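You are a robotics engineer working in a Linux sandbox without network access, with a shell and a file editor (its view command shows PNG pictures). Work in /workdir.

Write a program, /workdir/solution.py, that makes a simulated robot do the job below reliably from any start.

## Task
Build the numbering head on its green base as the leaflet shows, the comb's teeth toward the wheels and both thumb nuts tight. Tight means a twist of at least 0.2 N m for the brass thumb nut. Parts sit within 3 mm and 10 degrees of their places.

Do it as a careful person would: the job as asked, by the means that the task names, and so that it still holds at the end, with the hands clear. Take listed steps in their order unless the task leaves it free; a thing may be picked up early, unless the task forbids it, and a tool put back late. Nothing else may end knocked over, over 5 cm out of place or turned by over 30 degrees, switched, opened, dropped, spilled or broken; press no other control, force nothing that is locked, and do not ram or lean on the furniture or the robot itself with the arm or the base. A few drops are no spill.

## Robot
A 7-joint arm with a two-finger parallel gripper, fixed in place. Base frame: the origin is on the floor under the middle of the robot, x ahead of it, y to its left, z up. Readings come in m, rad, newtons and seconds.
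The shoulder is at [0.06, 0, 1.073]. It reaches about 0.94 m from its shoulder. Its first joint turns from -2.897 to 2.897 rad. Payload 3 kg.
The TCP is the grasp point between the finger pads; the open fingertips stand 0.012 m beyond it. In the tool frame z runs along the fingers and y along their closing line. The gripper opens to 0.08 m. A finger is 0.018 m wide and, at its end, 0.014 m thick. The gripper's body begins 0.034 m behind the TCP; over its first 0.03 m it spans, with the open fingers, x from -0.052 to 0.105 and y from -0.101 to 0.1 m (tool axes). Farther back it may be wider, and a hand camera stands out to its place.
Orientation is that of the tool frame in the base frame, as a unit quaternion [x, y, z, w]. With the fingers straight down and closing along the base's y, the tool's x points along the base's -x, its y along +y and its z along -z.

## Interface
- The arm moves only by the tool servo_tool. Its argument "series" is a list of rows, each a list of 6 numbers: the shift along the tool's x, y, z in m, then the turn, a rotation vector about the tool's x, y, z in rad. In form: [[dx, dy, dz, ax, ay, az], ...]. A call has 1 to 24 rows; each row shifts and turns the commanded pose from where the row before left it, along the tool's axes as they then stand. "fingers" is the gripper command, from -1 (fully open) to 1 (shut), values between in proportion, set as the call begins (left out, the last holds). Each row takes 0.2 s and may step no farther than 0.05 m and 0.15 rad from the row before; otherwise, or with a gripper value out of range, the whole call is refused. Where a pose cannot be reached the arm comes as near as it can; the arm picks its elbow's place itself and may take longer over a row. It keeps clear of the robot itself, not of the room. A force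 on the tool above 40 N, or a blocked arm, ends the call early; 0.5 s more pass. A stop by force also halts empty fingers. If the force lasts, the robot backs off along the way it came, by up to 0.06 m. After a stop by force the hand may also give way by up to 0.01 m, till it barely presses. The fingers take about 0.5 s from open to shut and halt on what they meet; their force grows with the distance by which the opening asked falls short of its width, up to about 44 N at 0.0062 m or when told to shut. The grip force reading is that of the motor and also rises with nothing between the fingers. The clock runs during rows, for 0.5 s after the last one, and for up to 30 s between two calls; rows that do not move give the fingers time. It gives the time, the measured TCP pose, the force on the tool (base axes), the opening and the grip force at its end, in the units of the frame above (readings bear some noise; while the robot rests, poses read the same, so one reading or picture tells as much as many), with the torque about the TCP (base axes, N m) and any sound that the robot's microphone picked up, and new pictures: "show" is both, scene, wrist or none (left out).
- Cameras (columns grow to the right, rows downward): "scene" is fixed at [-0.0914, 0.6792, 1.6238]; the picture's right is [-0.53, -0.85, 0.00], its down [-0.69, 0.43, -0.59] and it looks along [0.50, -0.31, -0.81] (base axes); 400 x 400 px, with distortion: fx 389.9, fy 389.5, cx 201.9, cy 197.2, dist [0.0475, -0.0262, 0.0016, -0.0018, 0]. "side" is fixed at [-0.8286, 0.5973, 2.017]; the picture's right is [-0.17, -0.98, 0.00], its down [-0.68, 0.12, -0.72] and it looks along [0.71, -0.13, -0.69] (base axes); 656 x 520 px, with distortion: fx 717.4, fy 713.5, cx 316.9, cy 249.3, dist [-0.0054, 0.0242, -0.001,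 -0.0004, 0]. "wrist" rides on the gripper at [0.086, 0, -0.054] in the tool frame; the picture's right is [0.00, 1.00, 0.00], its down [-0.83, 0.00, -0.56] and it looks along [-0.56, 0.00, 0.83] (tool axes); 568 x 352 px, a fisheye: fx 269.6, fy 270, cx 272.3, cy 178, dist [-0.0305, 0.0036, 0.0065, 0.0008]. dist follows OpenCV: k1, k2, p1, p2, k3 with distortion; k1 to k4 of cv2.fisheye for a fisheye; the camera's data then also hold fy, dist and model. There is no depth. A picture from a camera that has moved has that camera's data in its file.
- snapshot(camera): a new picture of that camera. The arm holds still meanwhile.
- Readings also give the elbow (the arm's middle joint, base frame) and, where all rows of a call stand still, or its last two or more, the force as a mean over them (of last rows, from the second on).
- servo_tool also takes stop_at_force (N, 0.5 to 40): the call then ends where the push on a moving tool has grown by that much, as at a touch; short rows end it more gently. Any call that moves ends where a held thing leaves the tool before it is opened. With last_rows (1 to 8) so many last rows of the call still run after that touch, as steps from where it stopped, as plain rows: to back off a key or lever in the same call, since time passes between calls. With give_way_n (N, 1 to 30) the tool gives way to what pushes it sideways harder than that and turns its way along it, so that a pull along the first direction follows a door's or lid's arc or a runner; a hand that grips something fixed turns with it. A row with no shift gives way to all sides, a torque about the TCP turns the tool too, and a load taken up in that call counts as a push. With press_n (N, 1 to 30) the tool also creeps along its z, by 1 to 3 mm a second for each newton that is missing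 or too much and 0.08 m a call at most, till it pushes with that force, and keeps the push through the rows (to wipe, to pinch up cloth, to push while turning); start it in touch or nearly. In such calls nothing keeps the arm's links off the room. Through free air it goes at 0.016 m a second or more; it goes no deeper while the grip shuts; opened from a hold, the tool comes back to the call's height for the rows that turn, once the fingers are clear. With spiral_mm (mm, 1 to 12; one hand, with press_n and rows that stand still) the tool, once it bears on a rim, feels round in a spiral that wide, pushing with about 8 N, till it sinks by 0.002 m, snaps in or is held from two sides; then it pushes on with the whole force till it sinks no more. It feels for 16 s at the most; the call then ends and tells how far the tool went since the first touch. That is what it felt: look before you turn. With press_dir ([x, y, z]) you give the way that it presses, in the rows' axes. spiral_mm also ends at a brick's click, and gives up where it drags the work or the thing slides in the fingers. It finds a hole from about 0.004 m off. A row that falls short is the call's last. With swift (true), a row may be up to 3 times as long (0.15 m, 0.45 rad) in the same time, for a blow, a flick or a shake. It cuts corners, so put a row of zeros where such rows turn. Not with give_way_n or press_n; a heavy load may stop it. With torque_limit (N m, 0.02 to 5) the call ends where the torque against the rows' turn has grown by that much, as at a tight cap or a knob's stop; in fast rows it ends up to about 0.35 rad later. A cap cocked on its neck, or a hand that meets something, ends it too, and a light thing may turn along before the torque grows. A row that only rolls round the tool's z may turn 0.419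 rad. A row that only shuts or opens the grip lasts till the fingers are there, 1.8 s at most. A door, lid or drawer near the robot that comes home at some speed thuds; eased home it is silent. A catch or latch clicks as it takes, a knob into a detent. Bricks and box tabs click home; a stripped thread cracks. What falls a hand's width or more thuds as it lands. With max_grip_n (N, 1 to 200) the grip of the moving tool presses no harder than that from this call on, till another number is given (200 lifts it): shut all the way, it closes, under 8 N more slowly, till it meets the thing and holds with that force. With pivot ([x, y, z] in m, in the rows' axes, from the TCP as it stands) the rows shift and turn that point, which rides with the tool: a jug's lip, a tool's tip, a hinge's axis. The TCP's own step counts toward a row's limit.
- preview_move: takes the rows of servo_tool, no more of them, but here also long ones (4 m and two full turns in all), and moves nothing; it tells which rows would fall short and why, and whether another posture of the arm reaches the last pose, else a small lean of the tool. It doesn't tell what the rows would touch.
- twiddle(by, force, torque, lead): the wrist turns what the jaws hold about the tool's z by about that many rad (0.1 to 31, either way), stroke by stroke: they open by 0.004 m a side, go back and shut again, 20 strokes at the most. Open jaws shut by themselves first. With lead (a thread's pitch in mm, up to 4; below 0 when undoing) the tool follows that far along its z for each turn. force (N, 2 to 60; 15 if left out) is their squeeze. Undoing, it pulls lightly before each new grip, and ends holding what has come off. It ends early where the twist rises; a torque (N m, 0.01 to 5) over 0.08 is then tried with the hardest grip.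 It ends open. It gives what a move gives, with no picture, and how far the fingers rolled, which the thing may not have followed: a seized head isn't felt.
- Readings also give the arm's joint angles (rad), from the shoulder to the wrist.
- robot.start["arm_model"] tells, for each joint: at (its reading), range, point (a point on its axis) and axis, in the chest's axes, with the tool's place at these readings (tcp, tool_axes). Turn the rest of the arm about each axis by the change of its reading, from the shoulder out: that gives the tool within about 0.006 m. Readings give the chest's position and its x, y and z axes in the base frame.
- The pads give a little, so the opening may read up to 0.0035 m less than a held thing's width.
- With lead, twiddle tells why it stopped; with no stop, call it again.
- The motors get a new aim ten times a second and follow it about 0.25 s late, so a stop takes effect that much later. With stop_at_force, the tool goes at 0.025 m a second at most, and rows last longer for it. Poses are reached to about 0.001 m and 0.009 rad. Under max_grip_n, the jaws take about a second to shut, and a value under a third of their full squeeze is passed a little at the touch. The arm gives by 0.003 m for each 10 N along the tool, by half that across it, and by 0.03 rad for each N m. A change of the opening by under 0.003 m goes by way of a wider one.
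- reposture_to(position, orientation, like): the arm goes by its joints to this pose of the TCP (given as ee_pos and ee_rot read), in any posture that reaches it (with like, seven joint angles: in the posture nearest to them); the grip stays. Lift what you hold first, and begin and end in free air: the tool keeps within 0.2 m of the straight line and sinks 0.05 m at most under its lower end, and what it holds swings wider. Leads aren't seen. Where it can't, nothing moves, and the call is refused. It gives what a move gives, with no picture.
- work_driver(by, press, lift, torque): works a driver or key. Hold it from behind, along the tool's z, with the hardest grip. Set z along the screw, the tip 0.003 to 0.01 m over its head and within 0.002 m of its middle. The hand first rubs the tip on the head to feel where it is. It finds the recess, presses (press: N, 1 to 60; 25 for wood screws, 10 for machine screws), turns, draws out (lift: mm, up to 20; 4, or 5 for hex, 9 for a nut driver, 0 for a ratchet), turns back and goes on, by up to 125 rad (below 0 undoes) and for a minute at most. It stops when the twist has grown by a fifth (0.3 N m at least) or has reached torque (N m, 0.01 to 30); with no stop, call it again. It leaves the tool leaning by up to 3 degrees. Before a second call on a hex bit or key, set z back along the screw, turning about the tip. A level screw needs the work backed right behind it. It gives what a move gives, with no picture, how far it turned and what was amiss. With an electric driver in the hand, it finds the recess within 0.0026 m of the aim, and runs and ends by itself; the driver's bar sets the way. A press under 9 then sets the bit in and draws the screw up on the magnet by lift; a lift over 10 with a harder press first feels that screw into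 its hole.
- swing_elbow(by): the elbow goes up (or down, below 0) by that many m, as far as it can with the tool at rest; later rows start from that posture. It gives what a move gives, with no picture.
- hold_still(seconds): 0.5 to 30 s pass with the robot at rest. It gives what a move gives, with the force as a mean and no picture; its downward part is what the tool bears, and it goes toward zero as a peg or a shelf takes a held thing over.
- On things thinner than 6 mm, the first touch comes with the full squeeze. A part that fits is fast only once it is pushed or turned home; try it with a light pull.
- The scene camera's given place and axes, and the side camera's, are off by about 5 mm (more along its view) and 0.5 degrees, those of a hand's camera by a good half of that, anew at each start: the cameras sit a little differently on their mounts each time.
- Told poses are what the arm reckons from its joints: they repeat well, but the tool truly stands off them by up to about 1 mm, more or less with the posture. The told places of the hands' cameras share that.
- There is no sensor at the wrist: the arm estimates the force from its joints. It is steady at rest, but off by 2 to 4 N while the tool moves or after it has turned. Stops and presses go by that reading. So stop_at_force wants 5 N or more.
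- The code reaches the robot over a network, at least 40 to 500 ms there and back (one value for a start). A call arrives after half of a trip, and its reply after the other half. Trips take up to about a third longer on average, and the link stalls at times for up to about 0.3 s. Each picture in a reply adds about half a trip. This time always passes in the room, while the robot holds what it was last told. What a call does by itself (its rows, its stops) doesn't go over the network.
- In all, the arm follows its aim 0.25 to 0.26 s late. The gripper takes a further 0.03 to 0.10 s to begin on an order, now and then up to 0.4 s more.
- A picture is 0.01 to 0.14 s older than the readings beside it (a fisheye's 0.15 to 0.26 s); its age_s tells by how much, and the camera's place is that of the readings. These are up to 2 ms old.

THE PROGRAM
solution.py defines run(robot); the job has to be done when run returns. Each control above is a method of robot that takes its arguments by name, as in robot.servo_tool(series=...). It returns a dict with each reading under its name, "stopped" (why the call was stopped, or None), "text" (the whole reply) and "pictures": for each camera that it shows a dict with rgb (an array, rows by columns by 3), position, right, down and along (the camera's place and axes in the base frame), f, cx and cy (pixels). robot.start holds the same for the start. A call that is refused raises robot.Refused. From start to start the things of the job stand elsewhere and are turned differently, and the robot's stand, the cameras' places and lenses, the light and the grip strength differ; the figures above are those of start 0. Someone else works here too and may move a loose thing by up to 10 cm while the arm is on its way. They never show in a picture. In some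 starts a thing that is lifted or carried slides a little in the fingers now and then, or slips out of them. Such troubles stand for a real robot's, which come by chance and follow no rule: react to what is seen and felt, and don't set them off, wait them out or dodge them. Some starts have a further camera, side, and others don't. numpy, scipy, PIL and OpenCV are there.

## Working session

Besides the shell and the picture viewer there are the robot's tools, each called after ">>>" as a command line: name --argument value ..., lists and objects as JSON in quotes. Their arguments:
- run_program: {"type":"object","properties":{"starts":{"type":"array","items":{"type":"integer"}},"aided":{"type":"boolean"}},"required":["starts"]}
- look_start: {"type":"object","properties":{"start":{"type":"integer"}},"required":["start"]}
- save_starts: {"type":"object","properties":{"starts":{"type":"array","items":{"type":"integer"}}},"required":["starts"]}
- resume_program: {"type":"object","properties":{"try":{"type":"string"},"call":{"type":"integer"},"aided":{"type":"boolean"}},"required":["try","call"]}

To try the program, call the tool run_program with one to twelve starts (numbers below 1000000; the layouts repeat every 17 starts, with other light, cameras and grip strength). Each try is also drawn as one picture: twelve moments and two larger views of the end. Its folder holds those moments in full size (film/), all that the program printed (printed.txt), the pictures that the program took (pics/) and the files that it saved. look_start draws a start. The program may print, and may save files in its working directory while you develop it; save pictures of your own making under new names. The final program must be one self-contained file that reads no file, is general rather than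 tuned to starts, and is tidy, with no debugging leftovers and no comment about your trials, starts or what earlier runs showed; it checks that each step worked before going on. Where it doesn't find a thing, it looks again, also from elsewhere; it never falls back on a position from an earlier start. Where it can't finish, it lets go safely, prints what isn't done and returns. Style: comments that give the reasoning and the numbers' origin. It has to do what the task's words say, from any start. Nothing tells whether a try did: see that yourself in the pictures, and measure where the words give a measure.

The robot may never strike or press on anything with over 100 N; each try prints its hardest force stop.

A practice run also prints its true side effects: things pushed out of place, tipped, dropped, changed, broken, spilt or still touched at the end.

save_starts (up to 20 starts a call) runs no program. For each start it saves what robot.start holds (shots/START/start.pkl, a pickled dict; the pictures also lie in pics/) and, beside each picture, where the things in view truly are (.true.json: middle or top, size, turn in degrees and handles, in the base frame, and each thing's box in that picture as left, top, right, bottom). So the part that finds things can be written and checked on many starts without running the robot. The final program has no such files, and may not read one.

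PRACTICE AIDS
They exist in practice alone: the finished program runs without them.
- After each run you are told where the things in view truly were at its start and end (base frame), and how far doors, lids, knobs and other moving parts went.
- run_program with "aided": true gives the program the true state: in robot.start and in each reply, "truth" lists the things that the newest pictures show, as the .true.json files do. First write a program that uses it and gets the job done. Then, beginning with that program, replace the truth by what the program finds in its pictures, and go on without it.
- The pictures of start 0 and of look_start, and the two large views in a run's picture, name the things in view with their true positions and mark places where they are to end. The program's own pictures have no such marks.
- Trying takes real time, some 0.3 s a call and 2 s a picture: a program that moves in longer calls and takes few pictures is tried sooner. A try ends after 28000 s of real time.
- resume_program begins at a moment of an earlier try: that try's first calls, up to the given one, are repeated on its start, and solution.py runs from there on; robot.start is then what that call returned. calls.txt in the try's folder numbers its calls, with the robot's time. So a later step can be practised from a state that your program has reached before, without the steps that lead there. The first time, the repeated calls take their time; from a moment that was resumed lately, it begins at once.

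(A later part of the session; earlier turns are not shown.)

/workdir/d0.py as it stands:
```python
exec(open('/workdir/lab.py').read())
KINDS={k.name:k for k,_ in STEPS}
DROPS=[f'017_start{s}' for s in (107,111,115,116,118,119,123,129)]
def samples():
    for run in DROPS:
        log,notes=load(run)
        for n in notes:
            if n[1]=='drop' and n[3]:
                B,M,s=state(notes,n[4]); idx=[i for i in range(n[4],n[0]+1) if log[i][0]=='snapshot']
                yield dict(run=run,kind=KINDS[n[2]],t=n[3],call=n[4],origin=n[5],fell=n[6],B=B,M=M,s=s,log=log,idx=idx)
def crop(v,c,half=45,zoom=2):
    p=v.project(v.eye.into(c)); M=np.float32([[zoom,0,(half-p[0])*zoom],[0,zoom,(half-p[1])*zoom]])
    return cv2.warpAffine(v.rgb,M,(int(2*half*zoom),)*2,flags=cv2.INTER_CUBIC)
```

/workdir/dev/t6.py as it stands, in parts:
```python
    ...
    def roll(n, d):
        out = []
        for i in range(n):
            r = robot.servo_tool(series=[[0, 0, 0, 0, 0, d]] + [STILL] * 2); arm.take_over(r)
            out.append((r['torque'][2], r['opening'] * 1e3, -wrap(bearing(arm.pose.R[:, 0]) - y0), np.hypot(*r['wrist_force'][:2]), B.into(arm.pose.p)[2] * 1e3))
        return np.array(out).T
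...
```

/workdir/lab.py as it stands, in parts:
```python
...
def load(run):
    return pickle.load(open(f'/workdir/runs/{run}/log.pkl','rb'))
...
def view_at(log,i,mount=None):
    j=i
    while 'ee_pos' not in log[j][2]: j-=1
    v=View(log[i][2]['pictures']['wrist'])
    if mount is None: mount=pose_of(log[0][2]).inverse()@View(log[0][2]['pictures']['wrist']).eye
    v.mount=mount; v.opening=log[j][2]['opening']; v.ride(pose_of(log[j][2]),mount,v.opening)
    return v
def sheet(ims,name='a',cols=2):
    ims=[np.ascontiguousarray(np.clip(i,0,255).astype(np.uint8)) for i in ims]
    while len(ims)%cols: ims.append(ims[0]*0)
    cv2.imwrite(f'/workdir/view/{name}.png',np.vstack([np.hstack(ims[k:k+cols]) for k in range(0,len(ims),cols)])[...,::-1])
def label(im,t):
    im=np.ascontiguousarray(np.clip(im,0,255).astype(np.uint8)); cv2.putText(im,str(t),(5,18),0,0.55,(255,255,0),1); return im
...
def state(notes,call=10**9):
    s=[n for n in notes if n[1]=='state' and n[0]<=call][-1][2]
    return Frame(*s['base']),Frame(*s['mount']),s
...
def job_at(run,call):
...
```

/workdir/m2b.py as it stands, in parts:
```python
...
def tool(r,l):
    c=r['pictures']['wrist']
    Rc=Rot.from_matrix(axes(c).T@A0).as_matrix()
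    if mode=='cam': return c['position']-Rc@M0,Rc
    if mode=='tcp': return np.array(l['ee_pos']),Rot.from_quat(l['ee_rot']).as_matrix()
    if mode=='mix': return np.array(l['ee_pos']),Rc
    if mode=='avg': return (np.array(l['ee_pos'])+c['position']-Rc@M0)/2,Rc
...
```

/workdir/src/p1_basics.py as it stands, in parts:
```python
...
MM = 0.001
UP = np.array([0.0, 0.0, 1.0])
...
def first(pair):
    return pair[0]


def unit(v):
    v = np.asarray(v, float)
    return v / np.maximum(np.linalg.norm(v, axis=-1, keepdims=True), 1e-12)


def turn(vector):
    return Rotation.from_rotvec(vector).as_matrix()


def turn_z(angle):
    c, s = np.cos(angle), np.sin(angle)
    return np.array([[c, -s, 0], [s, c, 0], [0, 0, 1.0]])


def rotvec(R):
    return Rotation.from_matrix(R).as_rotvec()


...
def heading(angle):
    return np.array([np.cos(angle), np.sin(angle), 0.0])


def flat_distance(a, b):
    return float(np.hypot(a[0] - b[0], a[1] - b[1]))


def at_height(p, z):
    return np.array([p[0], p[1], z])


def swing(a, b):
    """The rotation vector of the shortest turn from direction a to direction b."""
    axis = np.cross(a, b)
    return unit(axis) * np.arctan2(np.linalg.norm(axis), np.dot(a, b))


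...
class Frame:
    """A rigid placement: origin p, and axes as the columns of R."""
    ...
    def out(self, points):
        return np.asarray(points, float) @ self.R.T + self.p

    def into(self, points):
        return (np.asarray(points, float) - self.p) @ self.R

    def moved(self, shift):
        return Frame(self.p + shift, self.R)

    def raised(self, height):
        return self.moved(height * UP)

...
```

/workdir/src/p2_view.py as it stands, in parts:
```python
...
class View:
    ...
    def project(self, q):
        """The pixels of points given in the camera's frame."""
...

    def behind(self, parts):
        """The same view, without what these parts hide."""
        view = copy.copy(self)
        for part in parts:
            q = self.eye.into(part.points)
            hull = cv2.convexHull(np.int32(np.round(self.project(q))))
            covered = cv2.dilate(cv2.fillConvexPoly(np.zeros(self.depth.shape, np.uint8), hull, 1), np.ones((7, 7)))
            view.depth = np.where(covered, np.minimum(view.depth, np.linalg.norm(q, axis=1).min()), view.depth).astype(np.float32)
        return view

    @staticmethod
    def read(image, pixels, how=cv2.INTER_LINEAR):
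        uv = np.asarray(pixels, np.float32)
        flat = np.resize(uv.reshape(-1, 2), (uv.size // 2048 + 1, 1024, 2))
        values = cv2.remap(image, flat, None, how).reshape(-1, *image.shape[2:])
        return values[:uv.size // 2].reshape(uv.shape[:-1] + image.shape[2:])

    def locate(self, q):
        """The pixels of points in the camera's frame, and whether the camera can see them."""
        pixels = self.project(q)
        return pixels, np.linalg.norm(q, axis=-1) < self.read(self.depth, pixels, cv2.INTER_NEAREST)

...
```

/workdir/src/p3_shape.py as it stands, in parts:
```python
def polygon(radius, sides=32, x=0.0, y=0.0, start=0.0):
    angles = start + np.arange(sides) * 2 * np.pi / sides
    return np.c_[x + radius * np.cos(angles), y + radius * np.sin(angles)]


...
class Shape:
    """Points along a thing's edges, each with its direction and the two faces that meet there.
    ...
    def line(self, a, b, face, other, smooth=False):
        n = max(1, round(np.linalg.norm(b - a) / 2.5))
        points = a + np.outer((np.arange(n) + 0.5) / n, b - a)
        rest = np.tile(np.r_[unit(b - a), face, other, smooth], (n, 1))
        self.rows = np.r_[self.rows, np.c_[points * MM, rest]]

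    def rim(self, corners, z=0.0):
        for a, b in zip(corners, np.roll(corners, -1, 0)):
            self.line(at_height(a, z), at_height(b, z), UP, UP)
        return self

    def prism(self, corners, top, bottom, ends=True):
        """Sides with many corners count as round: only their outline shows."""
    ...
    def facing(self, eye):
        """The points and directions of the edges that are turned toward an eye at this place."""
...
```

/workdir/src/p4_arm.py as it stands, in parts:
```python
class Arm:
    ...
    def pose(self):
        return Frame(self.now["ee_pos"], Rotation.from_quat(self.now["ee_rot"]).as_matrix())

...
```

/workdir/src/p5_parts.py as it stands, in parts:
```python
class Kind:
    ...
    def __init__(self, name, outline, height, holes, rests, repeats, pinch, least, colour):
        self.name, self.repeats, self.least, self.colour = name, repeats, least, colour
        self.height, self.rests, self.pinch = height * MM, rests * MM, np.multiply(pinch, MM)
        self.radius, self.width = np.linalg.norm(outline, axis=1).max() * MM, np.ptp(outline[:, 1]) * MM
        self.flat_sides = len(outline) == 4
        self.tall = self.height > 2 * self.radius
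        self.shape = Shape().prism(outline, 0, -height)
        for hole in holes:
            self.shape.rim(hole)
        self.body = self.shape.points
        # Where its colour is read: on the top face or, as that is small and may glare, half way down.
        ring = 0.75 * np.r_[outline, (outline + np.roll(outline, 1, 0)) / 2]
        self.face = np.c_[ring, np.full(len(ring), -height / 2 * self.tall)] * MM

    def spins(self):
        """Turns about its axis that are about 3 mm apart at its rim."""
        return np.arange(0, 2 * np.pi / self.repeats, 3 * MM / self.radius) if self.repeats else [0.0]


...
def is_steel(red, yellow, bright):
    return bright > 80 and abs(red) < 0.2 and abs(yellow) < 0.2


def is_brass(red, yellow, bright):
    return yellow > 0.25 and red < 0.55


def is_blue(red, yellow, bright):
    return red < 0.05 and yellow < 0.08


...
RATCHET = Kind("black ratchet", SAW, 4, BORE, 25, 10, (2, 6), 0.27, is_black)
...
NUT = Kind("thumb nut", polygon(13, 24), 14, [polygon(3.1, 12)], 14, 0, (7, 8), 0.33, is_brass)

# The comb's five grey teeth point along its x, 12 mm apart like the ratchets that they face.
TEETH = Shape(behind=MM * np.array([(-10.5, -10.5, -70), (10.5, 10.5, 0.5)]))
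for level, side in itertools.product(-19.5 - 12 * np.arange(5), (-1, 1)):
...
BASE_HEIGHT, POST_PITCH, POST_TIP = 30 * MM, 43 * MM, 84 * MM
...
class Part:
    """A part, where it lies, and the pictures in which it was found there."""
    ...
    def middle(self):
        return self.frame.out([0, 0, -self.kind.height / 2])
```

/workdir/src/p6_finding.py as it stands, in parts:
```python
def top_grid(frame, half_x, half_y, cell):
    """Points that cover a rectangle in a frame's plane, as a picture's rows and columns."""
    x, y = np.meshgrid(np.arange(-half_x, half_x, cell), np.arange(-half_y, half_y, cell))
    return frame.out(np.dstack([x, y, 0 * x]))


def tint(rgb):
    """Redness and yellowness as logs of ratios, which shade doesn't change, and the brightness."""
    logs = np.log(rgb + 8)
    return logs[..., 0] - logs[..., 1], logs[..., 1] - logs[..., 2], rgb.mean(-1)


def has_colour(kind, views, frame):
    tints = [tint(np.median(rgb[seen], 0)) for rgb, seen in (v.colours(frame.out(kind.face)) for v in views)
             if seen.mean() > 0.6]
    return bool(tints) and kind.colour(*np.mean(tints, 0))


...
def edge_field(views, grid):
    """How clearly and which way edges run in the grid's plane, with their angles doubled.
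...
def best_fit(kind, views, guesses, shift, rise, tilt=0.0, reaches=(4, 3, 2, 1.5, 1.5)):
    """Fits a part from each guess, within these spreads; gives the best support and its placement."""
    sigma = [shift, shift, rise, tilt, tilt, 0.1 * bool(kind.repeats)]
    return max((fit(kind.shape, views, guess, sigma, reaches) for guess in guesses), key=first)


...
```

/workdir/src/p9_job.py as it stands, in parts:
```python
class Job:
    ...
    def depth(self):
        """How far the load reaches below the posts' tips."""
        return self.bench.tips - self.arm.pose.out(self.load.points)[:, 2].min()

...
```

View /workdir/view/a.png

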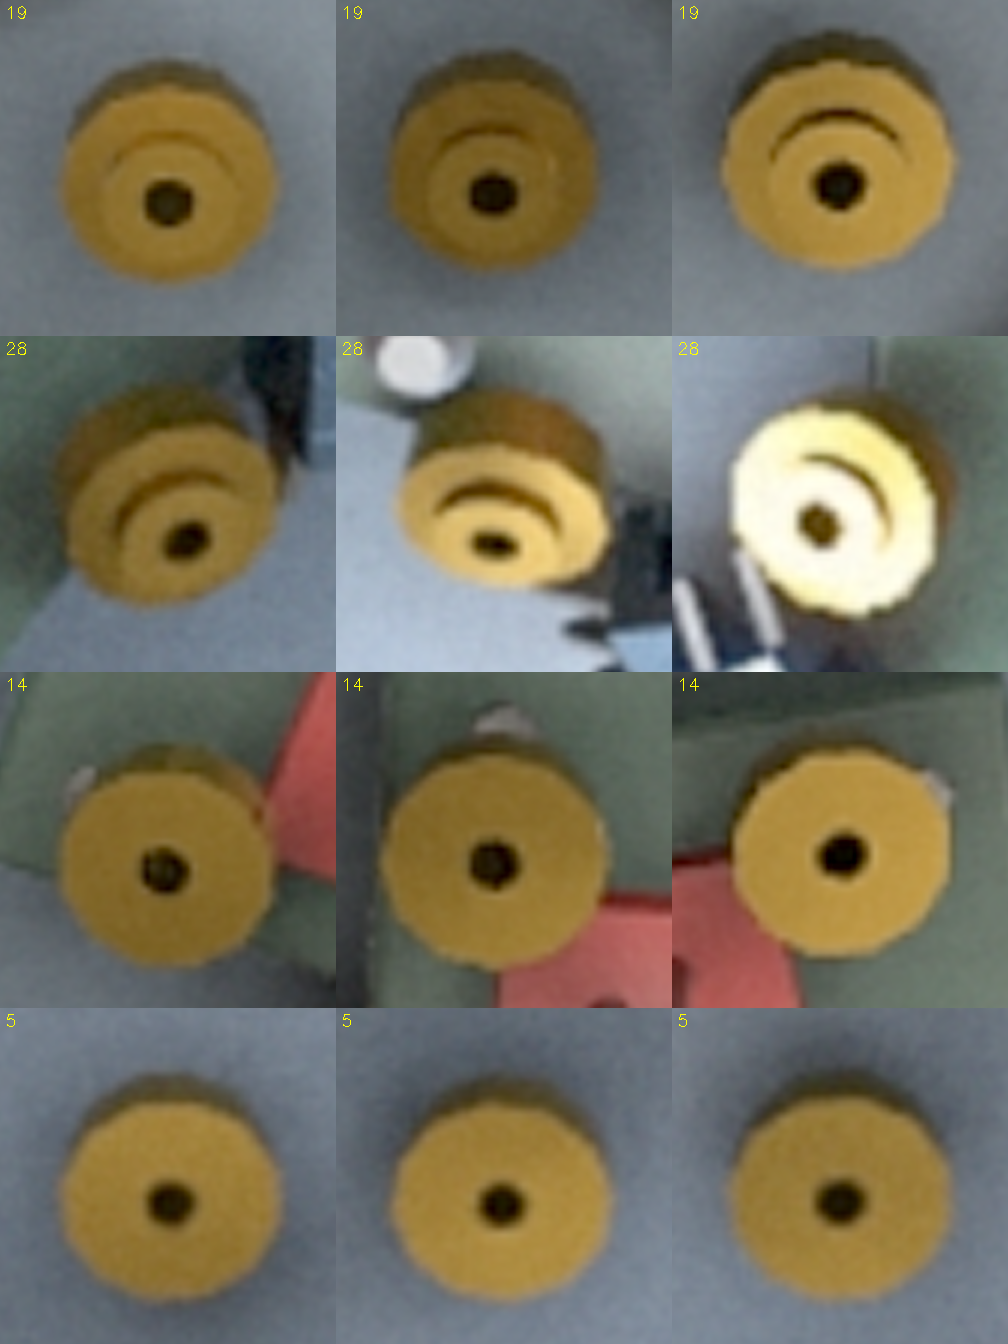

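```bash
cd /workdir && cp -r src bak/src_0320 && python3 - <<'E'
import re
def sub(f,a,b,n=1):
    s=open(f).read(); assert s.count(a)>=1,(f,a); open(f,'w').write(s.replace(a,b) if n==0 else s.replace(a,b,n))
sub('src/p3_shape.py','''    def rim(self, corners, z=0.0):
        for a, b in zip(corners, np.roll(corners, -1, 0)):
            self.line(at_height(a, z), at_height(b, z), UP, UP)''','''    def rim(self, corners, z=0.0, face=UP):
        for a, b in zip(corners, np.roll(corners, -1, 0)):
            self.line(at_height(a, z), at_height(b, z), face, face)''')
sub('src/p5_parts.py','''            self.shape.rim(hole)
''','''            self.shape.rim(hole).rim(hole, -height, -UP)
''')
sub('src/p5_parts.py','return bright > 80 and abs(red) < 0.2 and abs(yellow) < 0.2','return (bright > 80) & (abs(red) < 0.2) & (abs(yellow) < 0.2)')
sub('src/p5_parts.py','return yellow > 0.25 and red < 0.55','return (yellow > 0.25) & (red < 0.55)')
sub('src/p5_parts.py','return red < 0.05 and yellow < 0.08','return (red < 0.05) & (yellow < 0.08)')
sub('src/p5_parts.py','''
# The comb's five grey''','''
# The nut's lowest 4 mm are a narrower boss, which shows only from below.
NUT.shape = Shape().prism(polygon(13, 24), 0, -10).rim(polygon(3.1, 12))
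NUT.shape.rim(polygon(8, 24), -14, -UP).rim(polygon(3.1, 12), -14, -UP)

# The comb's five grey''')
sub('src/p2_view.py','''    def behind(self, parts):
        """The same view, without what these parts hide."""
        view = copy.copy(self)
        for part in parts:
            q = self.eye.into(part.points)
            hull = cv2.convexHull(np.int32(np.round(self.project(q))))
            covered = cv2.dilate(cv2.fillConvexPoly(np.zeros(self.depth.shape, np.uint8), hull, 1), np.ones((7, 7)))
            view.depth = np.where(covered, np.minimum(view.depth, np.linalg.norm(q, axis=1).min()), view.depth).astype(np.float32)
        return view
''','''    def covered(self, parts):
        """The pixels that these parts take up, and 3 more all round."""
        mask = np.zeros(self.depth.shape, np.uint8)
        for part in parts:
            cv2.fillConvexPoly(mask, cv2.convexHull(np.int32(np.round(self.project(self.eye.into(part.points))))), 1)
        return cv2.dilate(mask, np.ones((7, 7)))

    def behind(self, parts):
        """The same view, without what these parts hide."""
        view = copy.copy(self)
        for part in parts:
            nearest = np.linalg.norm(part.points - self.eye.p, axis=1).min()
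            view.depth = np.float32(np.where(self.covered([part]), np.minimum(view.depth, nearest), view.depth))
        return view
''')
E
cat > src/p6b_strays.py <<'E'


def novelty(kind, old, new, gone):
    """Where (0 to 1) a picture shows the kind's colour and differs from an older one from the same pose.

    The parts that have gone since are painted out of the older one first."""
    before = cv2.inpaint(np.uint8(old.rgb), old.covered(gone), 3, cv2.INPAINT_TELEA)
    before, after = (cv2.blur(np.float32(rgb), (3, 3)) for rgb in (before, new.rgb))
    change = abs(np.log((after + 20) / (before + 20))).max(2)
    # Grain makes up to 0.05 of a change, and soft shadows about 0.1.
    return np.float32(np.clip(change / 0.1 - 0.8, 0, 1) * kind.colour(*tint(after)))


def new_spots(kind, views, novelties, table):
    """The places up to 50 mm over the table that are new in all pictures that see them, from the likeliest on."""
    cell = 4 * MM
    grid = np.array([top_grid(table.raised(height), 0.6, 0.4, cell) for height in np.arange(3, 50, 6) * MM])
    shown, count = 1, 0
    for view, new in zip(views, novelties):
        pixels, seen = view.locate(view.eye.into(grid))
        shown, count = shown * np.where(seen, 0.1 + 0.9 * view.read(new, pixels), 1), count + seen
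    shown = np.float32(shown ** (1 / np.maximum(count, 1)) * np.minimum(count / 2, 1))
    spread = 0.6 * max(kind.radius, kind.height / 2) / cell
    scores = np.array([cv2.GaussianBlur(layer, (0, 0), spread) for layer in shown])
    best = scores.max(0)
    peaks = np.argwhere((best > 0.17) & (best == cv2.dilate(best, np.ones((11, 11)))))
    return sorted(((best[i, j], grid[scores[:, i, j].argmax(), i, j]) for i, j in peaks), key=first, reverse=True)
E
cat > d4.py <<'E'
exec(open('/workdir/d0.py').read())
def with_before():
    for i,s in enumerate(samples()):
        log,notes=load(s['run'])
        prev=[n[4] for n in notes if n[1]=='drop' and n[4]<s['call']]
        s['i']=i
        if prev:
            s['bidx']=[k for k in range(prev[-1],len(log)) if log[k][0]=='snapshot'][:3]; yield s
if __name__=='__main__':
  ims=[]
  for s in with_before():
    kind=s['kind']; B=s['B']
    old=[view_at(s['log'],j,s['M']) for j in s['bidx']]; new=[view_at(s['log'],j,s['M']) for j in s['idx'][:3]]
    loose=[Part(KINDS[n],Frame(*f)) for n,f in s['s']['loose']]
    gone=[min([p for p in loose if p.kind is kind],key=lambda p:flat_distance(p.frame.p,s['origin']))]
    t0=time.time()
    nov=[novelty(kind,o,n,gone) for o,n in zip(old,new)]
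    sp=new_spots(kind,new,nov,B.raised(-BASE_HEIGHT))
    c=np.array(s['t']['centre']); d=[flat_distance(p,c) for _,p in sp]
    k=int(np.argmin(d)) if d else -1
    print(s['i'],kind.name,'n',len(sp),'rank',k,((sp[k][1]-c)*1e3).round() if d else '',np.array([x for x,_ in sp[:5]]),'%.1fs'%(time.time()-t0))
E
python3 d4.py
```

```text
1 thumb nut n 18 rank 0 [-3. -3.  2.] [0.93 0.56 0.55 0.39 0.32] 0.2s
2 steel wheel n 11 rank 0 [-5. -4. -1.] [0.65 0.32 0.27 0.26 0.25] 0.2s
4 comb n 30 rank 0 [-4.  1. -2.] [0.67 0.43 0.32 0.29 0.29] 0.2s
5 thumb nut n 17 rank 0 [ 1. -1.  2.] [0.81 0.28 0.25 0.25 0.24] 0.1s
6 black ratchet n 31 rank 0 [ 0. -1. -5.] [0.8  0.52 0.51 0.45 0.45] 0.1s
7 brass wheel n 14 rank 0 [ 4. -1. -5.] [0.85 0.36 0.33 0.25 0.24] 0.1s
8 black ratchet n 32 rank 0 [1. 2. 1.] [0.86 0.37 0.33 0.33 0.33] 0.1s
9 steel wheel n 7 rank 0 [ 3. 18.  3.] [0.63 0.23 0.21 0.21 0.2 ] 0.2s
10 thumb nut n 18 rank 0 [-1. -3.  2.] [0.58 0.28 0.26 0.24 0.23] 0.1s
12 comb n 20 rank 0 [ 6. -6. -8.] [0.7  0.4  0.4  0.4  0.38] 0.1s
13 top plate n 1 rank 0 [-5.  7. -1.] [0.36] 0.1s
14 thumb nut n 26 rank 0 [ 2.  1. -0.] [0.85 0.44 0.43 0.42 0.41] 0.2s
15 black ratchet n 23 rank 0 [ 1. -2. -0.] [0.73 0.32 0.29 0.29 0.28] 0.1s
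16 brass wheel n 19 rank 0 [-2. -3. -2.] [0.73 0.65 0.37 0.31 0.28] 0.1s
17 black ratchet n 47 rank 0 [ 2. -3. -0.] [0.79 0.47 0.45 0.4  0.4 ] 0.1s
18 steel wheel n 57 rank 0 [-0.  1.  3.] [0.68 0.33 0.33 0.31 0.29] 0.1s
19 thumb nut n 28 rank 0 [ 3. -4. -5.] [0.83 0.41 0.39 0.34 0.33] 0.1s
20 black ratchet n 37 rank 0 [-1. -0. -0.] [0.8  0.45 0.43 0.41 0.4 ] 0.1s
22 comb n 2 rank 0 [ -4.   2. -14.] [0.7 0.4] 0.1s
23 top plate n 1 rank 0 [-1. -4. -0.] [0.27] 0.1s
24 black ratchet n 37 rank 0 [-1.  1.  1.] [0.66 0.52 0.49 0.48 0.47] 0.1s
25 brass wheel n 10 rank 1 [-42.  -7.  -7.] [0.9  0.66 0.28 0.27 0.27] 0.1s
26 black ratchet n 24 rank 0 [ 1. -1.  1.] [0.79 0.44 0.43 0.42 0.4 ] 0.1s
27 steel wheel n 9 rank 0 [-2. 10. -2.] [0.83 0.23 0.21 0.21 0.19] 0.1s
28 thumb nut n 19 rank 0 [-4. -2. -4.] [0.75 0.43 0.37 0.35 0.34] 0.1s
30 comb n 18 rank 0 [-0. -2. -7.] [0.79 0.38 0.34 0.26 0.26] 0.1s
31 steel wheel n 28 rank 0 [-0.  8. -2.] [0.82 0.59 0.56 0.53 0.52] 0.2s
32 black ratchet n 29 rank 0 [ 3. -1.  1.] [0.68 0.43 0.42 0.4  0.35] 0.1sTraceback (most recent call last):
  File "/workdir/d4.py", line 15, in <module>
    gone=[min([p for p in loose if p.kind is kind],key=lambda p:flat_distance(p.frame.p,s['origin']))]
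          ~~~^^^^^^^^^^^^^^^^^^^^^^^^^^^^^^^^^^^^^^^^^^^^^^^^^^^^^^^^^^^^^^^^^^^^^^^^^^^^^^^^^^^^^^^^
ValueError: min() iterable argument is empty
```

```bash
cd /workdir && cat > d5.py <<'E'
__name__='x'
exec(open('/workdir/d4.py').read())
ims=[]
for s in with_before():
    if s['i'] not in (13,18,25,31): continue
    kind=s['kind']; B=s['B']
    old=[view_at(s['log'],j,s['M']) for j in s['bidx']]; new=[view_at(s['log'],j,s['M']) for j in s['idx'][:3]]
    print([((o.tool.p-n.tool.p)*1e3).round(1).tolist()+np.degrees(rotvec(o.tool.R.T@n.tool.R)).round(2).tolist() for o,n in zip(old,new)], [(o.rgb.mean().round(1),n.rgb.mean().round(1)) for o,n in zip(old,new)])
    loose=[Part(KINDS[n],Frame(*f)) for n,f in s['s']['loose']]
    gone=[min([p for p in loose if p.kind is kind],key=lambda p:flat_distance(p.frame.p,s['origin']))]
    nov=[novelty(kind,o,n,gone) for o,n in zip(old,new)]
    ims+= [old[1].rgb,label(new[1].rgb,s['i']),np.dstack([nov[1]*255]*3)]
sheet(ims,cols=3)
E
python3 d5.py
```

```text
[[-0.1, 0.4, -0.6, 0.13, 0.05, -0.13], [-0.4, 0.1, 0.0, 0.13, 0.05, -0.13], [-0.4, 0.1, -0.1, 0.17, -0.07, -0.08]] [(np.float32(100.9), np.float32(114.7)), (np.float32(134.5), np.float32(128.8)), (np.float32(142.1), np.float32(133.6))]
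[[-0.3, -0.4, 0.3, 0.22, 0.1, -0.01], [0.1, -0.4, -0.5, -0.04, 0.02, 0.21], [0.1, -0.7, -0.6, -0.17, 0.07, 0.08]] [(np.float32(106.3), np.float32(101.3)), (np.float32(115.8), np.float32(132.3)), (np.float32(150.0), np.float32(145.7))]
[[0.2, -1.1, -0.5, 0.17, -0.31, -0.23], [-0.5, -0.9, 0.8, 0.06, 0.04, 0.27], [-1.3, 0.2, -0.3, 0.06, 0.04, 0.27]] [(np.float32(126.8), np.float32(116.6)), (np.float32(139.2), np.float32(141.8)), (np.float32(146.1), np.float32(151.8))]
[[0.6, -0.3, 0.7, 0.11, -0.11, -0.35], [0.4, -0.3, 0.2, 0.21, 0.09, 0.04], [1.1, 0.2, 1.6, 0.21, 0.09, 0.04]] [(np.float32(120.5), np.float32(127.5)), (np.float32(135.5), np.float32(129.1)), (np.float32(143.4), np.float32(147.2))]
```

View /workdir/view/a.png

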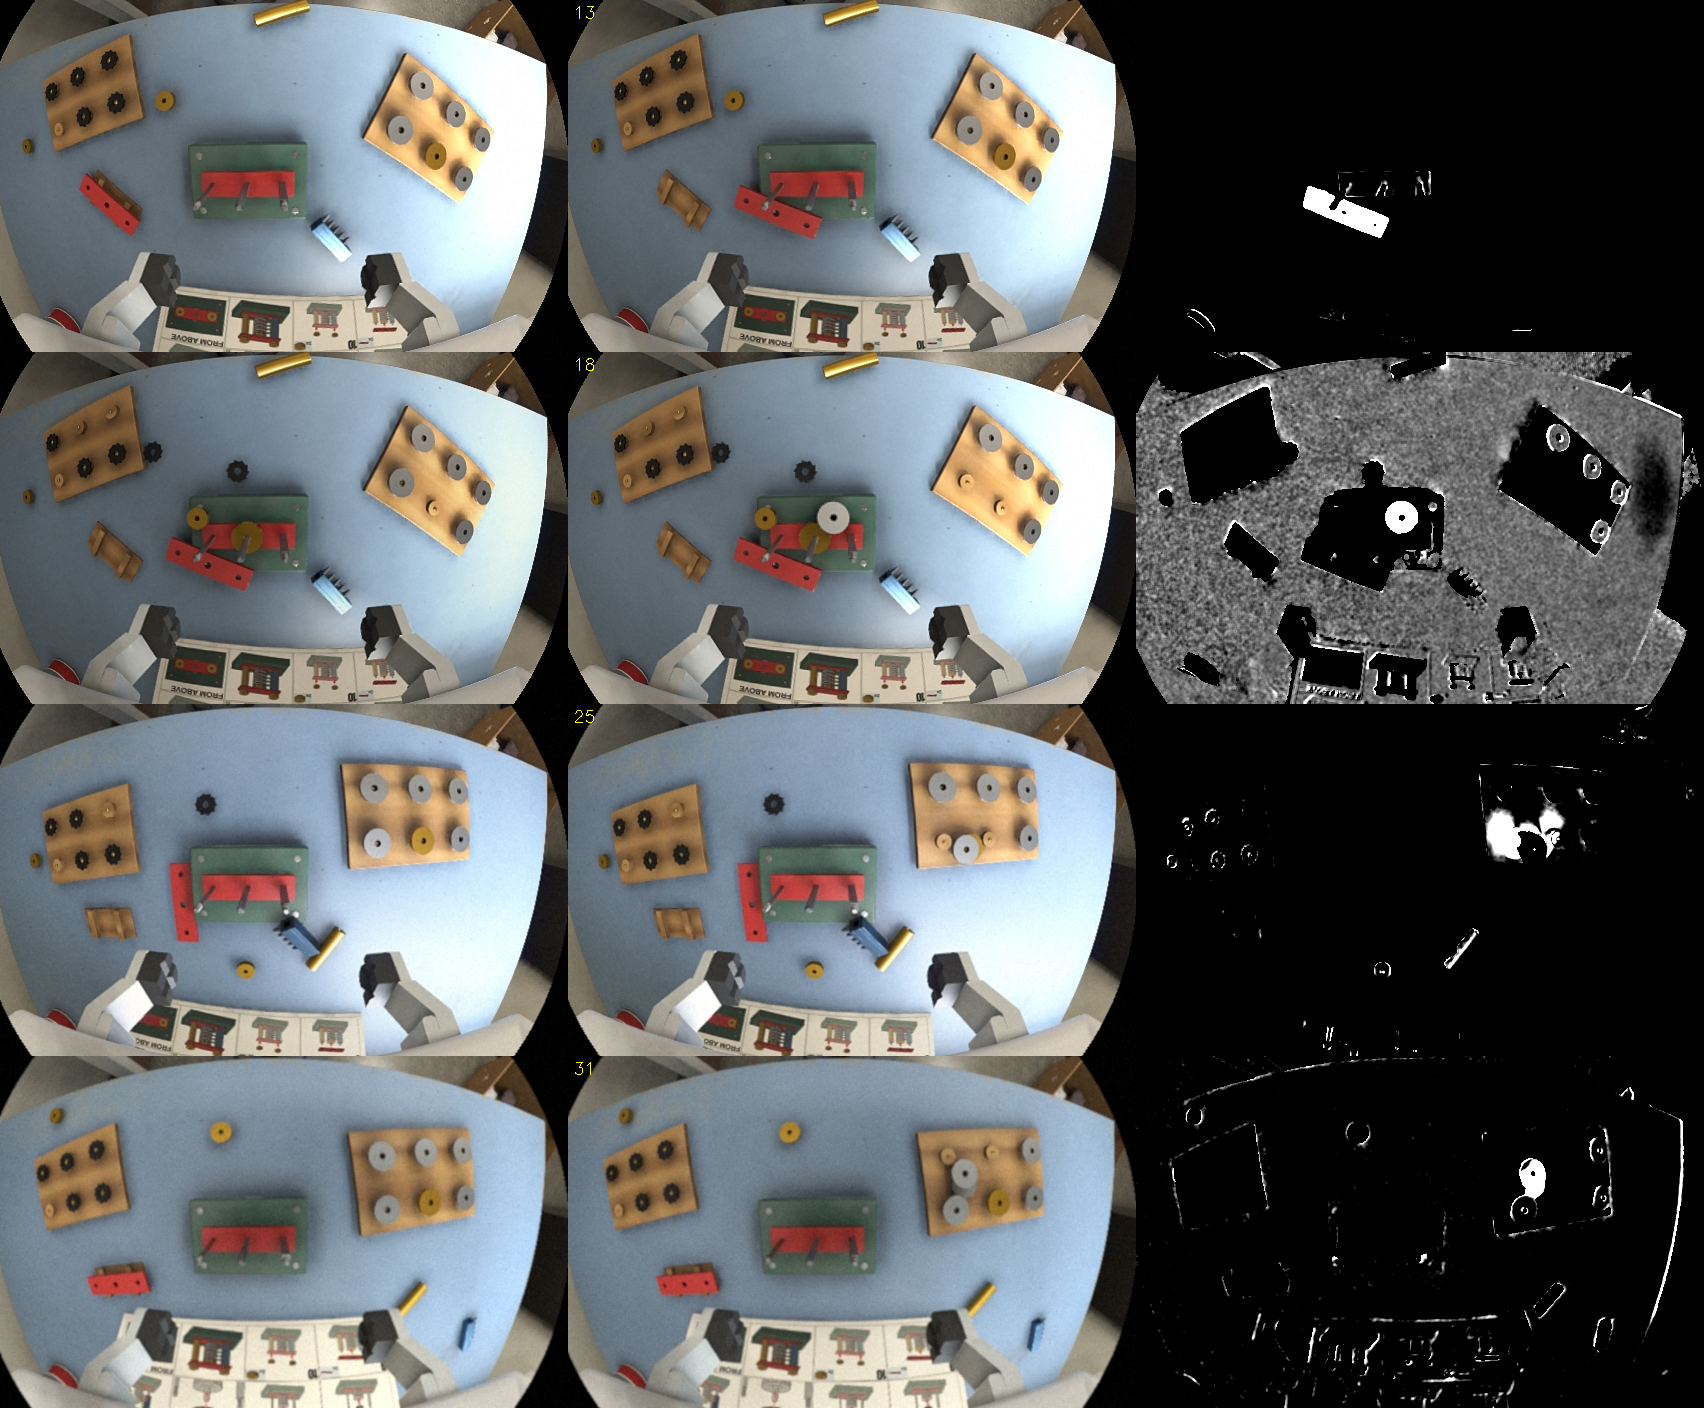

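```bash
cd /workdir && cat > src/p6b_strays.py <<'E'


def novelty(kind, old, new, gone):
    """Where (0 to 1) a picture shows the kind's colour and differs from an older one from the same pose.

    The parts that have gone since are painted out of the older one first, with their shadows."""
    before = cv2.inpaint(np.uint8(old.rgb), cv2.dilate(old.covered(gone), np.ones((9, 9))), 3, cv2.INPAINT_TELEA)
    before, after = (cv2.blur(np.float32(rgb), (3, 3)) for rgb in (before, new.rgb))
    change = np.log((after + 20) / (before + 20))
    # The exposure differs from picture to picture. Grain and soft shadows make up to 0.08 of a change.
    change = abs(change - np.median(change[new.depth > 1], 0)).max(2)
    shown = np.float32(np.clip(change / 0.1 - 0.8, 0, 1) * kind.colour(*tint(after)))
    return cv2.morphologyEx(shown, cv2.MORPH_OPEN, np.ones((3, 3)))


def new_spots(kind, views, novelties, table):
    """The places up to 50 mm over the table that are new in all pictures that see them, from the likeliest on."""
    cell = 4 * MM
    grid = np.array([top_grid(table.raised(height), 0.6, 0.4, cell) for height in np.arange(3, 50, 6) * MM])
    shown, count = 1, 0
    for view, new in zip(views, novelties):
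        pixels, seen = view.locate(view.eye.into(grid))
        shown, count = shown * np.where(seen, 0.1 + 0.9 * view.read(new, pixels), 1), count + seen
    shown = np.float32(shown ** (1 / np.maximum(count, 1)) * np.minimum(count / 2, 1))
    spread = 0.6 * max(kind.radius, kind.height / 2) / cell
    scores = np.array([cv2.GaussianBlur(layer, (0, 0), spread) for layer in shown])
    best = scores.max(0)
    peaks = np.argwhere((best > 0.17) & (best == cv2.dilate(best, np.ones((11, 11)))))
    return sorted(((best[i, j], grid[scores[:, i, j].argmax(), i, j]) for i, j in peaks), key=first, reverse=True)


def attitudes(kind):
    """The ways in which a fallen part may be turned, so close that its ends differ by about 4 mm."""
    step = max(4 * MM / max(kind.radius, kind.height / 2), 0.16 * (not kind.tall))
    for tilt in np.linspace(0, np.pi / 2, int(np.pi / 2 / step) + 2):
        for way in np.linspace(0, 2 * np.pi, int(2 * np.pi * np.sin(tilt) / step) + 1, endpoint=False):
            for spin, over in itertools.product(kind.spins(), (0, np.pi) if kind in (RATCHET, NUT) else (0,)):
                yield turn(tilt * heading(way)) @ turn([over, 0, 0]) @ turn_z(spin)


def find_fallen(kind, views, middle, table):
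    """The support and placement of a part that lies in any way with its middle within 20 mm of a point."""
    cell, reach = 2 * MM, 12
    size = int(np.hypot(kind.radius, kind.height / 2) / cell) + 4
    shifts = np.array(list(itertools.product(np.arange(-20, 21, 2) * MM, repeat=3)))
    shifts = shifts[(np.linalg.norm(shifts, axis=1) < 20 * MM) & (middle[2] + shifts[:, 2] > table)]
    # Each picture is mapped on a screen through that point; there a shifted part only shifts.
    screens = []
    for view in views:
        screen = Frame(middle, turn(swing(UP, unit(view.eye.p - middle))))
        half = (size + reach + 0.01) * cell
        at = np.round(screen.into(middle + shifts)[:, :2] / cell).astype(int) + reach
        screens.append((screen, edge_field([view], top_grid(screen.moved(screen.R @ (0.01 * cell * np.array([1, 1, 0]))), half, half, cell)), at[:, 1], at[:, 0]))
    guesses = []
    for R in attitudes(kind):
        frame = Frame(middle + R[:, 2] * kind.height / 2, R)
        low = frame.out(kind.body)[:, 2].min() + shifts[:, 2] - table
        if low.max() < 0:
            continue
        scores, count = 0, 0
        for view, (screen, field, rows, columns) in zip(views, screens):
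            points, tangents = kind.shape.facing(frame.into(view.eye.p))
            q, way = screen.into(frame.out(points)), tangents @ R.T @ screen.R
            q = q[:, :2] / (1 - q[:, 2:] / np.linalg.norm(view.eye.p - middle))
            scores = scores + cv2.matchTemplate(field, stencil(q / cell, way, size), cv2.TM_CCORR)[rows, columns]
            count += len(points)
        scores = np.where(low > -4 * MM, scores / count, -1)
        guesses.append((scores.max(), frame.moved(shifts[scores.argmax()])))
    guesses = [frame for _, frame in sorted(guesses, key=first, reverse=True)[:16]]
    return best_fit(kind, views, guesses, 3 * MM, 3 * MM, 0.12, (3, 3, 2, 1.5, 1.5))


def stencil(points, tangents, size):
    """A square picture, to match with `edge_field`, of edges at these cells from its middle."""
    x, y = np.clip(np.round(points[:, :2]).astype(int) + size, 0, 2 * size).T
    angle = 2 * np.arctan2(tangents[:, 1], tangents[:, 0])
    picture = np.zeros((2 * size + 1, 2 * size + 1, 2), np.float32)
    np.add.at(picture, (y, x), -np.c_[np.cos(angle), np.sin(angle)])
    return picture
E
cat > d4.py <<'E'
exec(open('/workdir/d0.py').read())
def with_before():
    for i,s in enumerate(samples()):
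        log,notes=load(s['run'])
        prev=[n[4] for n in notes if n[1]=='drop' and n[4]<s['call']]
        s['i']=i
        s['bidx']=[k for k in range(prev[-1],len(log)) if log[k][0]=='snapshot'][:3] if prev else None
        yield s
if __name__=='__main__':
  ims=[]; res={}
  rng=np.random.default_rng(0)
  for s in with_before():
    if len(sys.argv)>1 and str(s['i']) not in sys.argv[1:]: continue
    kind=s['kind']; B=s['B']; c=np.array(s['t']['centre']); msg=''
    spot=c+rng.normal(0,0.005,3)
    if s['bidx']:
        old=[view_at(s['log'],j,s['M']) for j in s['bidx']]; new=[view_at(s['log'],j,s['M']) for j in s['idx'][:3]]
        gone=[Part(kind,Frame(s['origin']-0.015*UP))]
        nov=[novelty(kind,o,n,gone) for o,n in zip(old,new)]
        sp=new_spots(kind,new,nov,B.raised(-BASE_HEIGHT))
        d=[flat_distance(p,c) for _,p in sp]
        k=int(np.argmin(d)) if d else -1
        msg='n %d rank %d %s %s'%(len(sp),k,((sp[k][1]-c)*1e3).round() if d else '',np.array([x for x,_ in sp[:3]]))
        if d and d[k]<0.025: spot=sp[k][1]
    t0=time.time()
    close=[view_at(s['log'],j,s['M']) for j in s['idx'][3:]]
    sc,f=find_fallen(kind,close,spot,B.p[2]-BASE_HEIGHT)
    p=Part(kind,f); res[s['i']]=(f.p,f.R,sc)
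    print(s['i'],kind.name[-7:],msg,'| sup %.2f'%sc,((p.middle-c)*1e3).round(1),'tilt %.0f'%np.degrees(np.arccos(f.R[2,2])),s['t']['tilt'],has_colour(kind,close,f),'%.1fs'%(time.time()-t0),flush=True)
  if len(sys.argv)==1: pickle.dump(res,open('fallen.pkl','wb'))
E
python3 d4.py
```

```text
0 sleeve  | sup 0.58 [-0.1 -0.2  1.6] tilt 90 90 True 1.3s
1 umb nut n 11 rank 0 [-3. -3.  2.] [0.93 0.37 0.29] | sup 0.73 [0.  0.3 1.4] tilt 2 0 True 0.6s
2 l wheel n 4 rank 0 [-5. -4. -1.] [0.74 0.24 0.18] | sup 0.83 [-0.4 -0.7  0.7] tilt 0 0 True 0.7s
3 sleeve  | sup 0.86 [ 0.6 -0.5  1.7] tilt 0 0 True 1.6s
4 comb n 1 rank 0 [  2.  -5. -14.] [0.72] | sup 0.55 [-1.4 -2.2 -4.8] tilt 66 66 True 6.7s
5 umb nut n 1 rank 0 [ 1. -1.  2.] [0.8] | sup 0.77 [0.  0.1 1. ] tilt 1 0 True 0.7s
6 ratchet n 12 rank 0 [ 0. -1. -5.] [0.79 0.41 0.21] | sup 0.55 [-0.2 -0.9  1.1] tilt 1 0 True 2.0s
7 s wheel n 5 rank 0 [ 1. -4.  1.] [0.83 0.39 0.29] | sup 0.77 [ 0.1 -0.3  0.9] tilt 4 4 True 0.7s
8 ratchet n 9 rank 0 [1. 2. 1.] [0.83 0.44 0.3 ] | sup 0.60 [-0.1 -0.3  0.7] tilt 179 180 True 1.9s
9 l wheel n 1 rank 0 [ 3. 18.  3.] [0.6] | sup 0.77 [ 4.9 22.7 -1.8] tilt 21 29 True 0.6s
10 umb nut n 2 rank 0 [-1. -3.  2.] [0.56 0.17] | sup 0.76 [ 0.1 -0.2  0.9] tilt 1 0 True 0.6s
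11 sleeve  | sup 0.67 [ 0.4 -0.5  1.2] tilt 90 90 True 1.2s
12 comb n 4 rank 0 [  4. -15.  -8.] [0.65 0.39 0.22] | sup 0.65 [ 7.2 -1.1 -0.1] tilt 90 90 True 2.8s
13 p plate n 1 rank 0 [-2. 10. -1.] [0.34] | sup 0.74 [ 0.3 -0.7 -0.5] tilt 1 180 True 33.7s
14 umb nut n 2 rank 0 [ 2.  1. -0.] [0.85 0.18] | sup 0.73 [ 1.1 -0.5  0.4] tilt 7 7 True 0.6s
15 ratchet n 11 rank 0 [ 1. -2. -0.] [0.73 0.36 0.23] | sup 0.61 [ 0.3 -0.7  0.4] tilt 2 0 True 2.0s
16 s wheel n 3 rank 0 [-2. -3. -2.] [0.72 0.52 0.19] | sup 0.66 [ 0.8 -0.1 -0.5] tilt 1 0 True 0.6s
17 ratchet n 8 rank 0 [-1. -0. -0.] [0.78 0.52 0.29] | sup 0.53 [ 0.4 -0.6  0.6] tilt 3 0 True 1.9s
18 l wheel n 1 rank 0 [-0.  1.  3.] [0.68] | sup 0.84 [ 1.1 -0.7  0.1] tilt 25 155 True 0.6s
19 umb nut n 12 rank 0 [ 3. -4. -5.] [0.83 0.37 0.27] | sup 0.71 [ 0.2 -1.5  0.8] tilt 179 180 True 0.6s
20 ratchet n 14 rank 0 [-1. -0. -0.] [0.78 0.45 0.34] | sup 0.60 [ 0.5 -0.9  0.1] tilt 2 0 True 1.9s
21 sleeve  | sup 0.62 [-0.6 -0.4  2.1] tilt 90 90 True 1.0s
22 comb n 2 rank 0 [ -4.   2. -14.] [0.69 0.37] | sup 0.66 [-6.   1.3  1.9] tilt 68 112 True 4.7s
23 p plate n 1 rank 0 [ 4. -4. -0.] [0.26] | sup 0.76 [ 0.5  0.3 -0.2] tilt 1 0 True 9.0s
24 ratchet n 6 rank 0 [-1.  1.  1.] [0.66 0.25 0.23] | sup 0.61 [ 0.  -0.   0.9] tilt 177 180 True 1.9s
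25 s wheel n 4 rank 1 [-17.   1.  17.] [0.92 0.56 0.2 ] | sup 0.21 [ 0.1 -4.7 12.2] tilt 25 0 False 0.6s
26 ratchet n 6 rank 0 [ 1. -1.  1.] [0.79 0.24 0.22] | sup 0.54 [-0.6 -0.3  1.1] tilt 3 0 True 1.9s
27 l wheel n 1 rank 0 [-2. 10. -2.] [0.82] | sup 0.66 [ 0.5 -0.   0.7] tilt 2 178 True 0.6s
28 umb nut n 11 rank 0 [-1. -4. -4.] [0.74 0.25 0.21] | sup 0.67 [ 0.2 -0.3  0.8] tilt 160 160 True 0.6s
29 sleeve  | sup 0.75 [ 0.  -0.1  1.7] tilt 90 90 True 1.5s
30 comb n 3 rank 0 [-3.  1. -7.] [0.81 0.4  0.34] | sup 0.65 [ 4.8 -3.8  0.4] tilt 90 90 True 2.7s
31 l wheel n 9 rank 0 [ 3. 11. -2.] [0.81 0.61 0.53] | sup 0.70 [ 0.2 -0.6  0.4] tilt 6 176 True 0.6s
32 ratchet n 11 rank 0 [ 3. -1.  1.] [0.68 0.41 0.32] | sup 0.53 [ 0.3 -0.   0.4] tilt 178 180 True 1.9s
33 sleeve  | sup 0.71 [-0.7  0.3  2.8] tilt 90 90 True 1.2s
34 comb n 4 rank 0 [ -1. -14.  -7.] [0.56 0.27 0.2 ] | sup 0.51 [-0.9 -6.4  1.7] tilt 90 90 True 2.8s
35 p plate n 1 rank 0 [ 18.  -3. -24.] [0.21] | sup 0.76 [0.4 1.3 0.1] tilt 0 180 True 9.4s
36 sleeve  | sup 0.66 [ 0. -0.  1.] tilt 89 90 True 1.0s
37 comb n 2 rank 0 [ -9.  -3. -14.] [0.63 0.22] | sup 0.67 [-1.   0.4 -5.6] tilt 90 90 True 2.9s
38 p plate n 1 rank 0 [ 1. -1.  1.] [0.35] | sup 0.80 [-0.1  0.6 -1. ] tilt 14 14 True 14.6s
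39 ratchet n 14 rank 0 [-0. -1. -6.] [0.82 0.27 0.26] | sup 0.55 [-0.  -0.2  0. ] tilt 1 0 True 1.9s
40 l wheel n 15 rank 0 [-1. -0.  4.] [0.65 0.38 0.23] | sup 0.84 [-0.6  0.5 -0.3] tilt 1 0 True 0.6s
41 s wheel n 1 rank 0 [-1.  9.  0.] [0.88] | sup 0.71 [-0.1  0.6 -0.2] tilt 15 15 True 0.6s
42 ratchet n 7 rank 0 [ 0. -1.  0.] [0.72 0.38 0.33] | sup 0.58 [-0.5  0.5  0.3] tilt 176 180 True 1.9s
43 umb nut n 2 rank 0 [-2. -2.  1.] [0.79 0.24] | sup 0.78 [-0.3  0.1  0.5] tilt 2 0 True 0.6s
44 sleeve  | sup 0.80 [ 0.2 -0.5  1.5] tilt 90 90 True 1.1s
45 comb n 4 rank 0 [ 4. -6. -8.] [0.6  0.41 0.2 ] | sup 0.62 [-0.2  0.3 -6. ] tilt 90 90 True 4.4s
46 p plate n 1 rank 0 [-2.  5. -2.] [0.28] | sup 0.81 [ 0.2 -0.4 -0.4] tilt 19 19 True 27.2s
47 umb nut n 8 rank 0 [ 1. -3.  1.] [0.8  0.32 0.31] | sup 0.76 [0.2 0.1 0.4] tilt 2 0 True 0.7s
48 ratchet n 2 rank 0 [-1.  0.  0.] [0.79 0.2 ] | sup 0.57 [-0.1 -0.2 -0.2] tilt 1 0 True 2.0s
```

```bash
cd /workdir && ls src && python3 - <<'E'
exec(open('/workdir/lab.py').read())
import os
for run in sorted(os.listdir('runs')):
    try: log,notes=load(run); B,M,s=state(notes)
    except Exception as e: continue
    s=[n for n in notes if n[1]=='state'][0][2]
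    print(run,int(run.split('start')[1])%17,len(s['loose']))
E
```

```text
p1_basics.py
p2_view.py
p3_shape.py
p4_arm.py
p5_parts.py
p6_finding.py
p6b_strays.py
p7_bench.py
p8_eyes.py
p9_job.py
010_start1 1 16
010_start15 15 16
010_start27 10 14
010_start3 3 16
011_start3 3 16
015_start102 0 16
015_start103 1 16
015_start104 2 16
015_start106 4 16
017_start107 5 16
017_start111 9 16
017_start115 13 16
017_start116 14 16
017_start118 16 16
017_start119 0 15
017_start123 4 16
017_start129 10 16
```

```bash
cd /workdir && cat > d6.py <<'E'
exec(open('/workdir/lab.py').read())
ims=[]
for run in ['015_start102','017_start118','015_start103','015_start104','015_start106','017_start107','017_start111','017_start115','017_start116','017_start129','010_start15','010_start3']:
    job,log,notes=job_at(run,30); b=job.bench
    i=[i for i,c in enumerate(log) if c[0]=='snapshot'][0]
    v=view_at(log,i,job.arm.mount)
    ims.append(label(v.rgb,run))
sheet(ims,cols=3)
E
python3 d6.py
```

```text
(no output)
```

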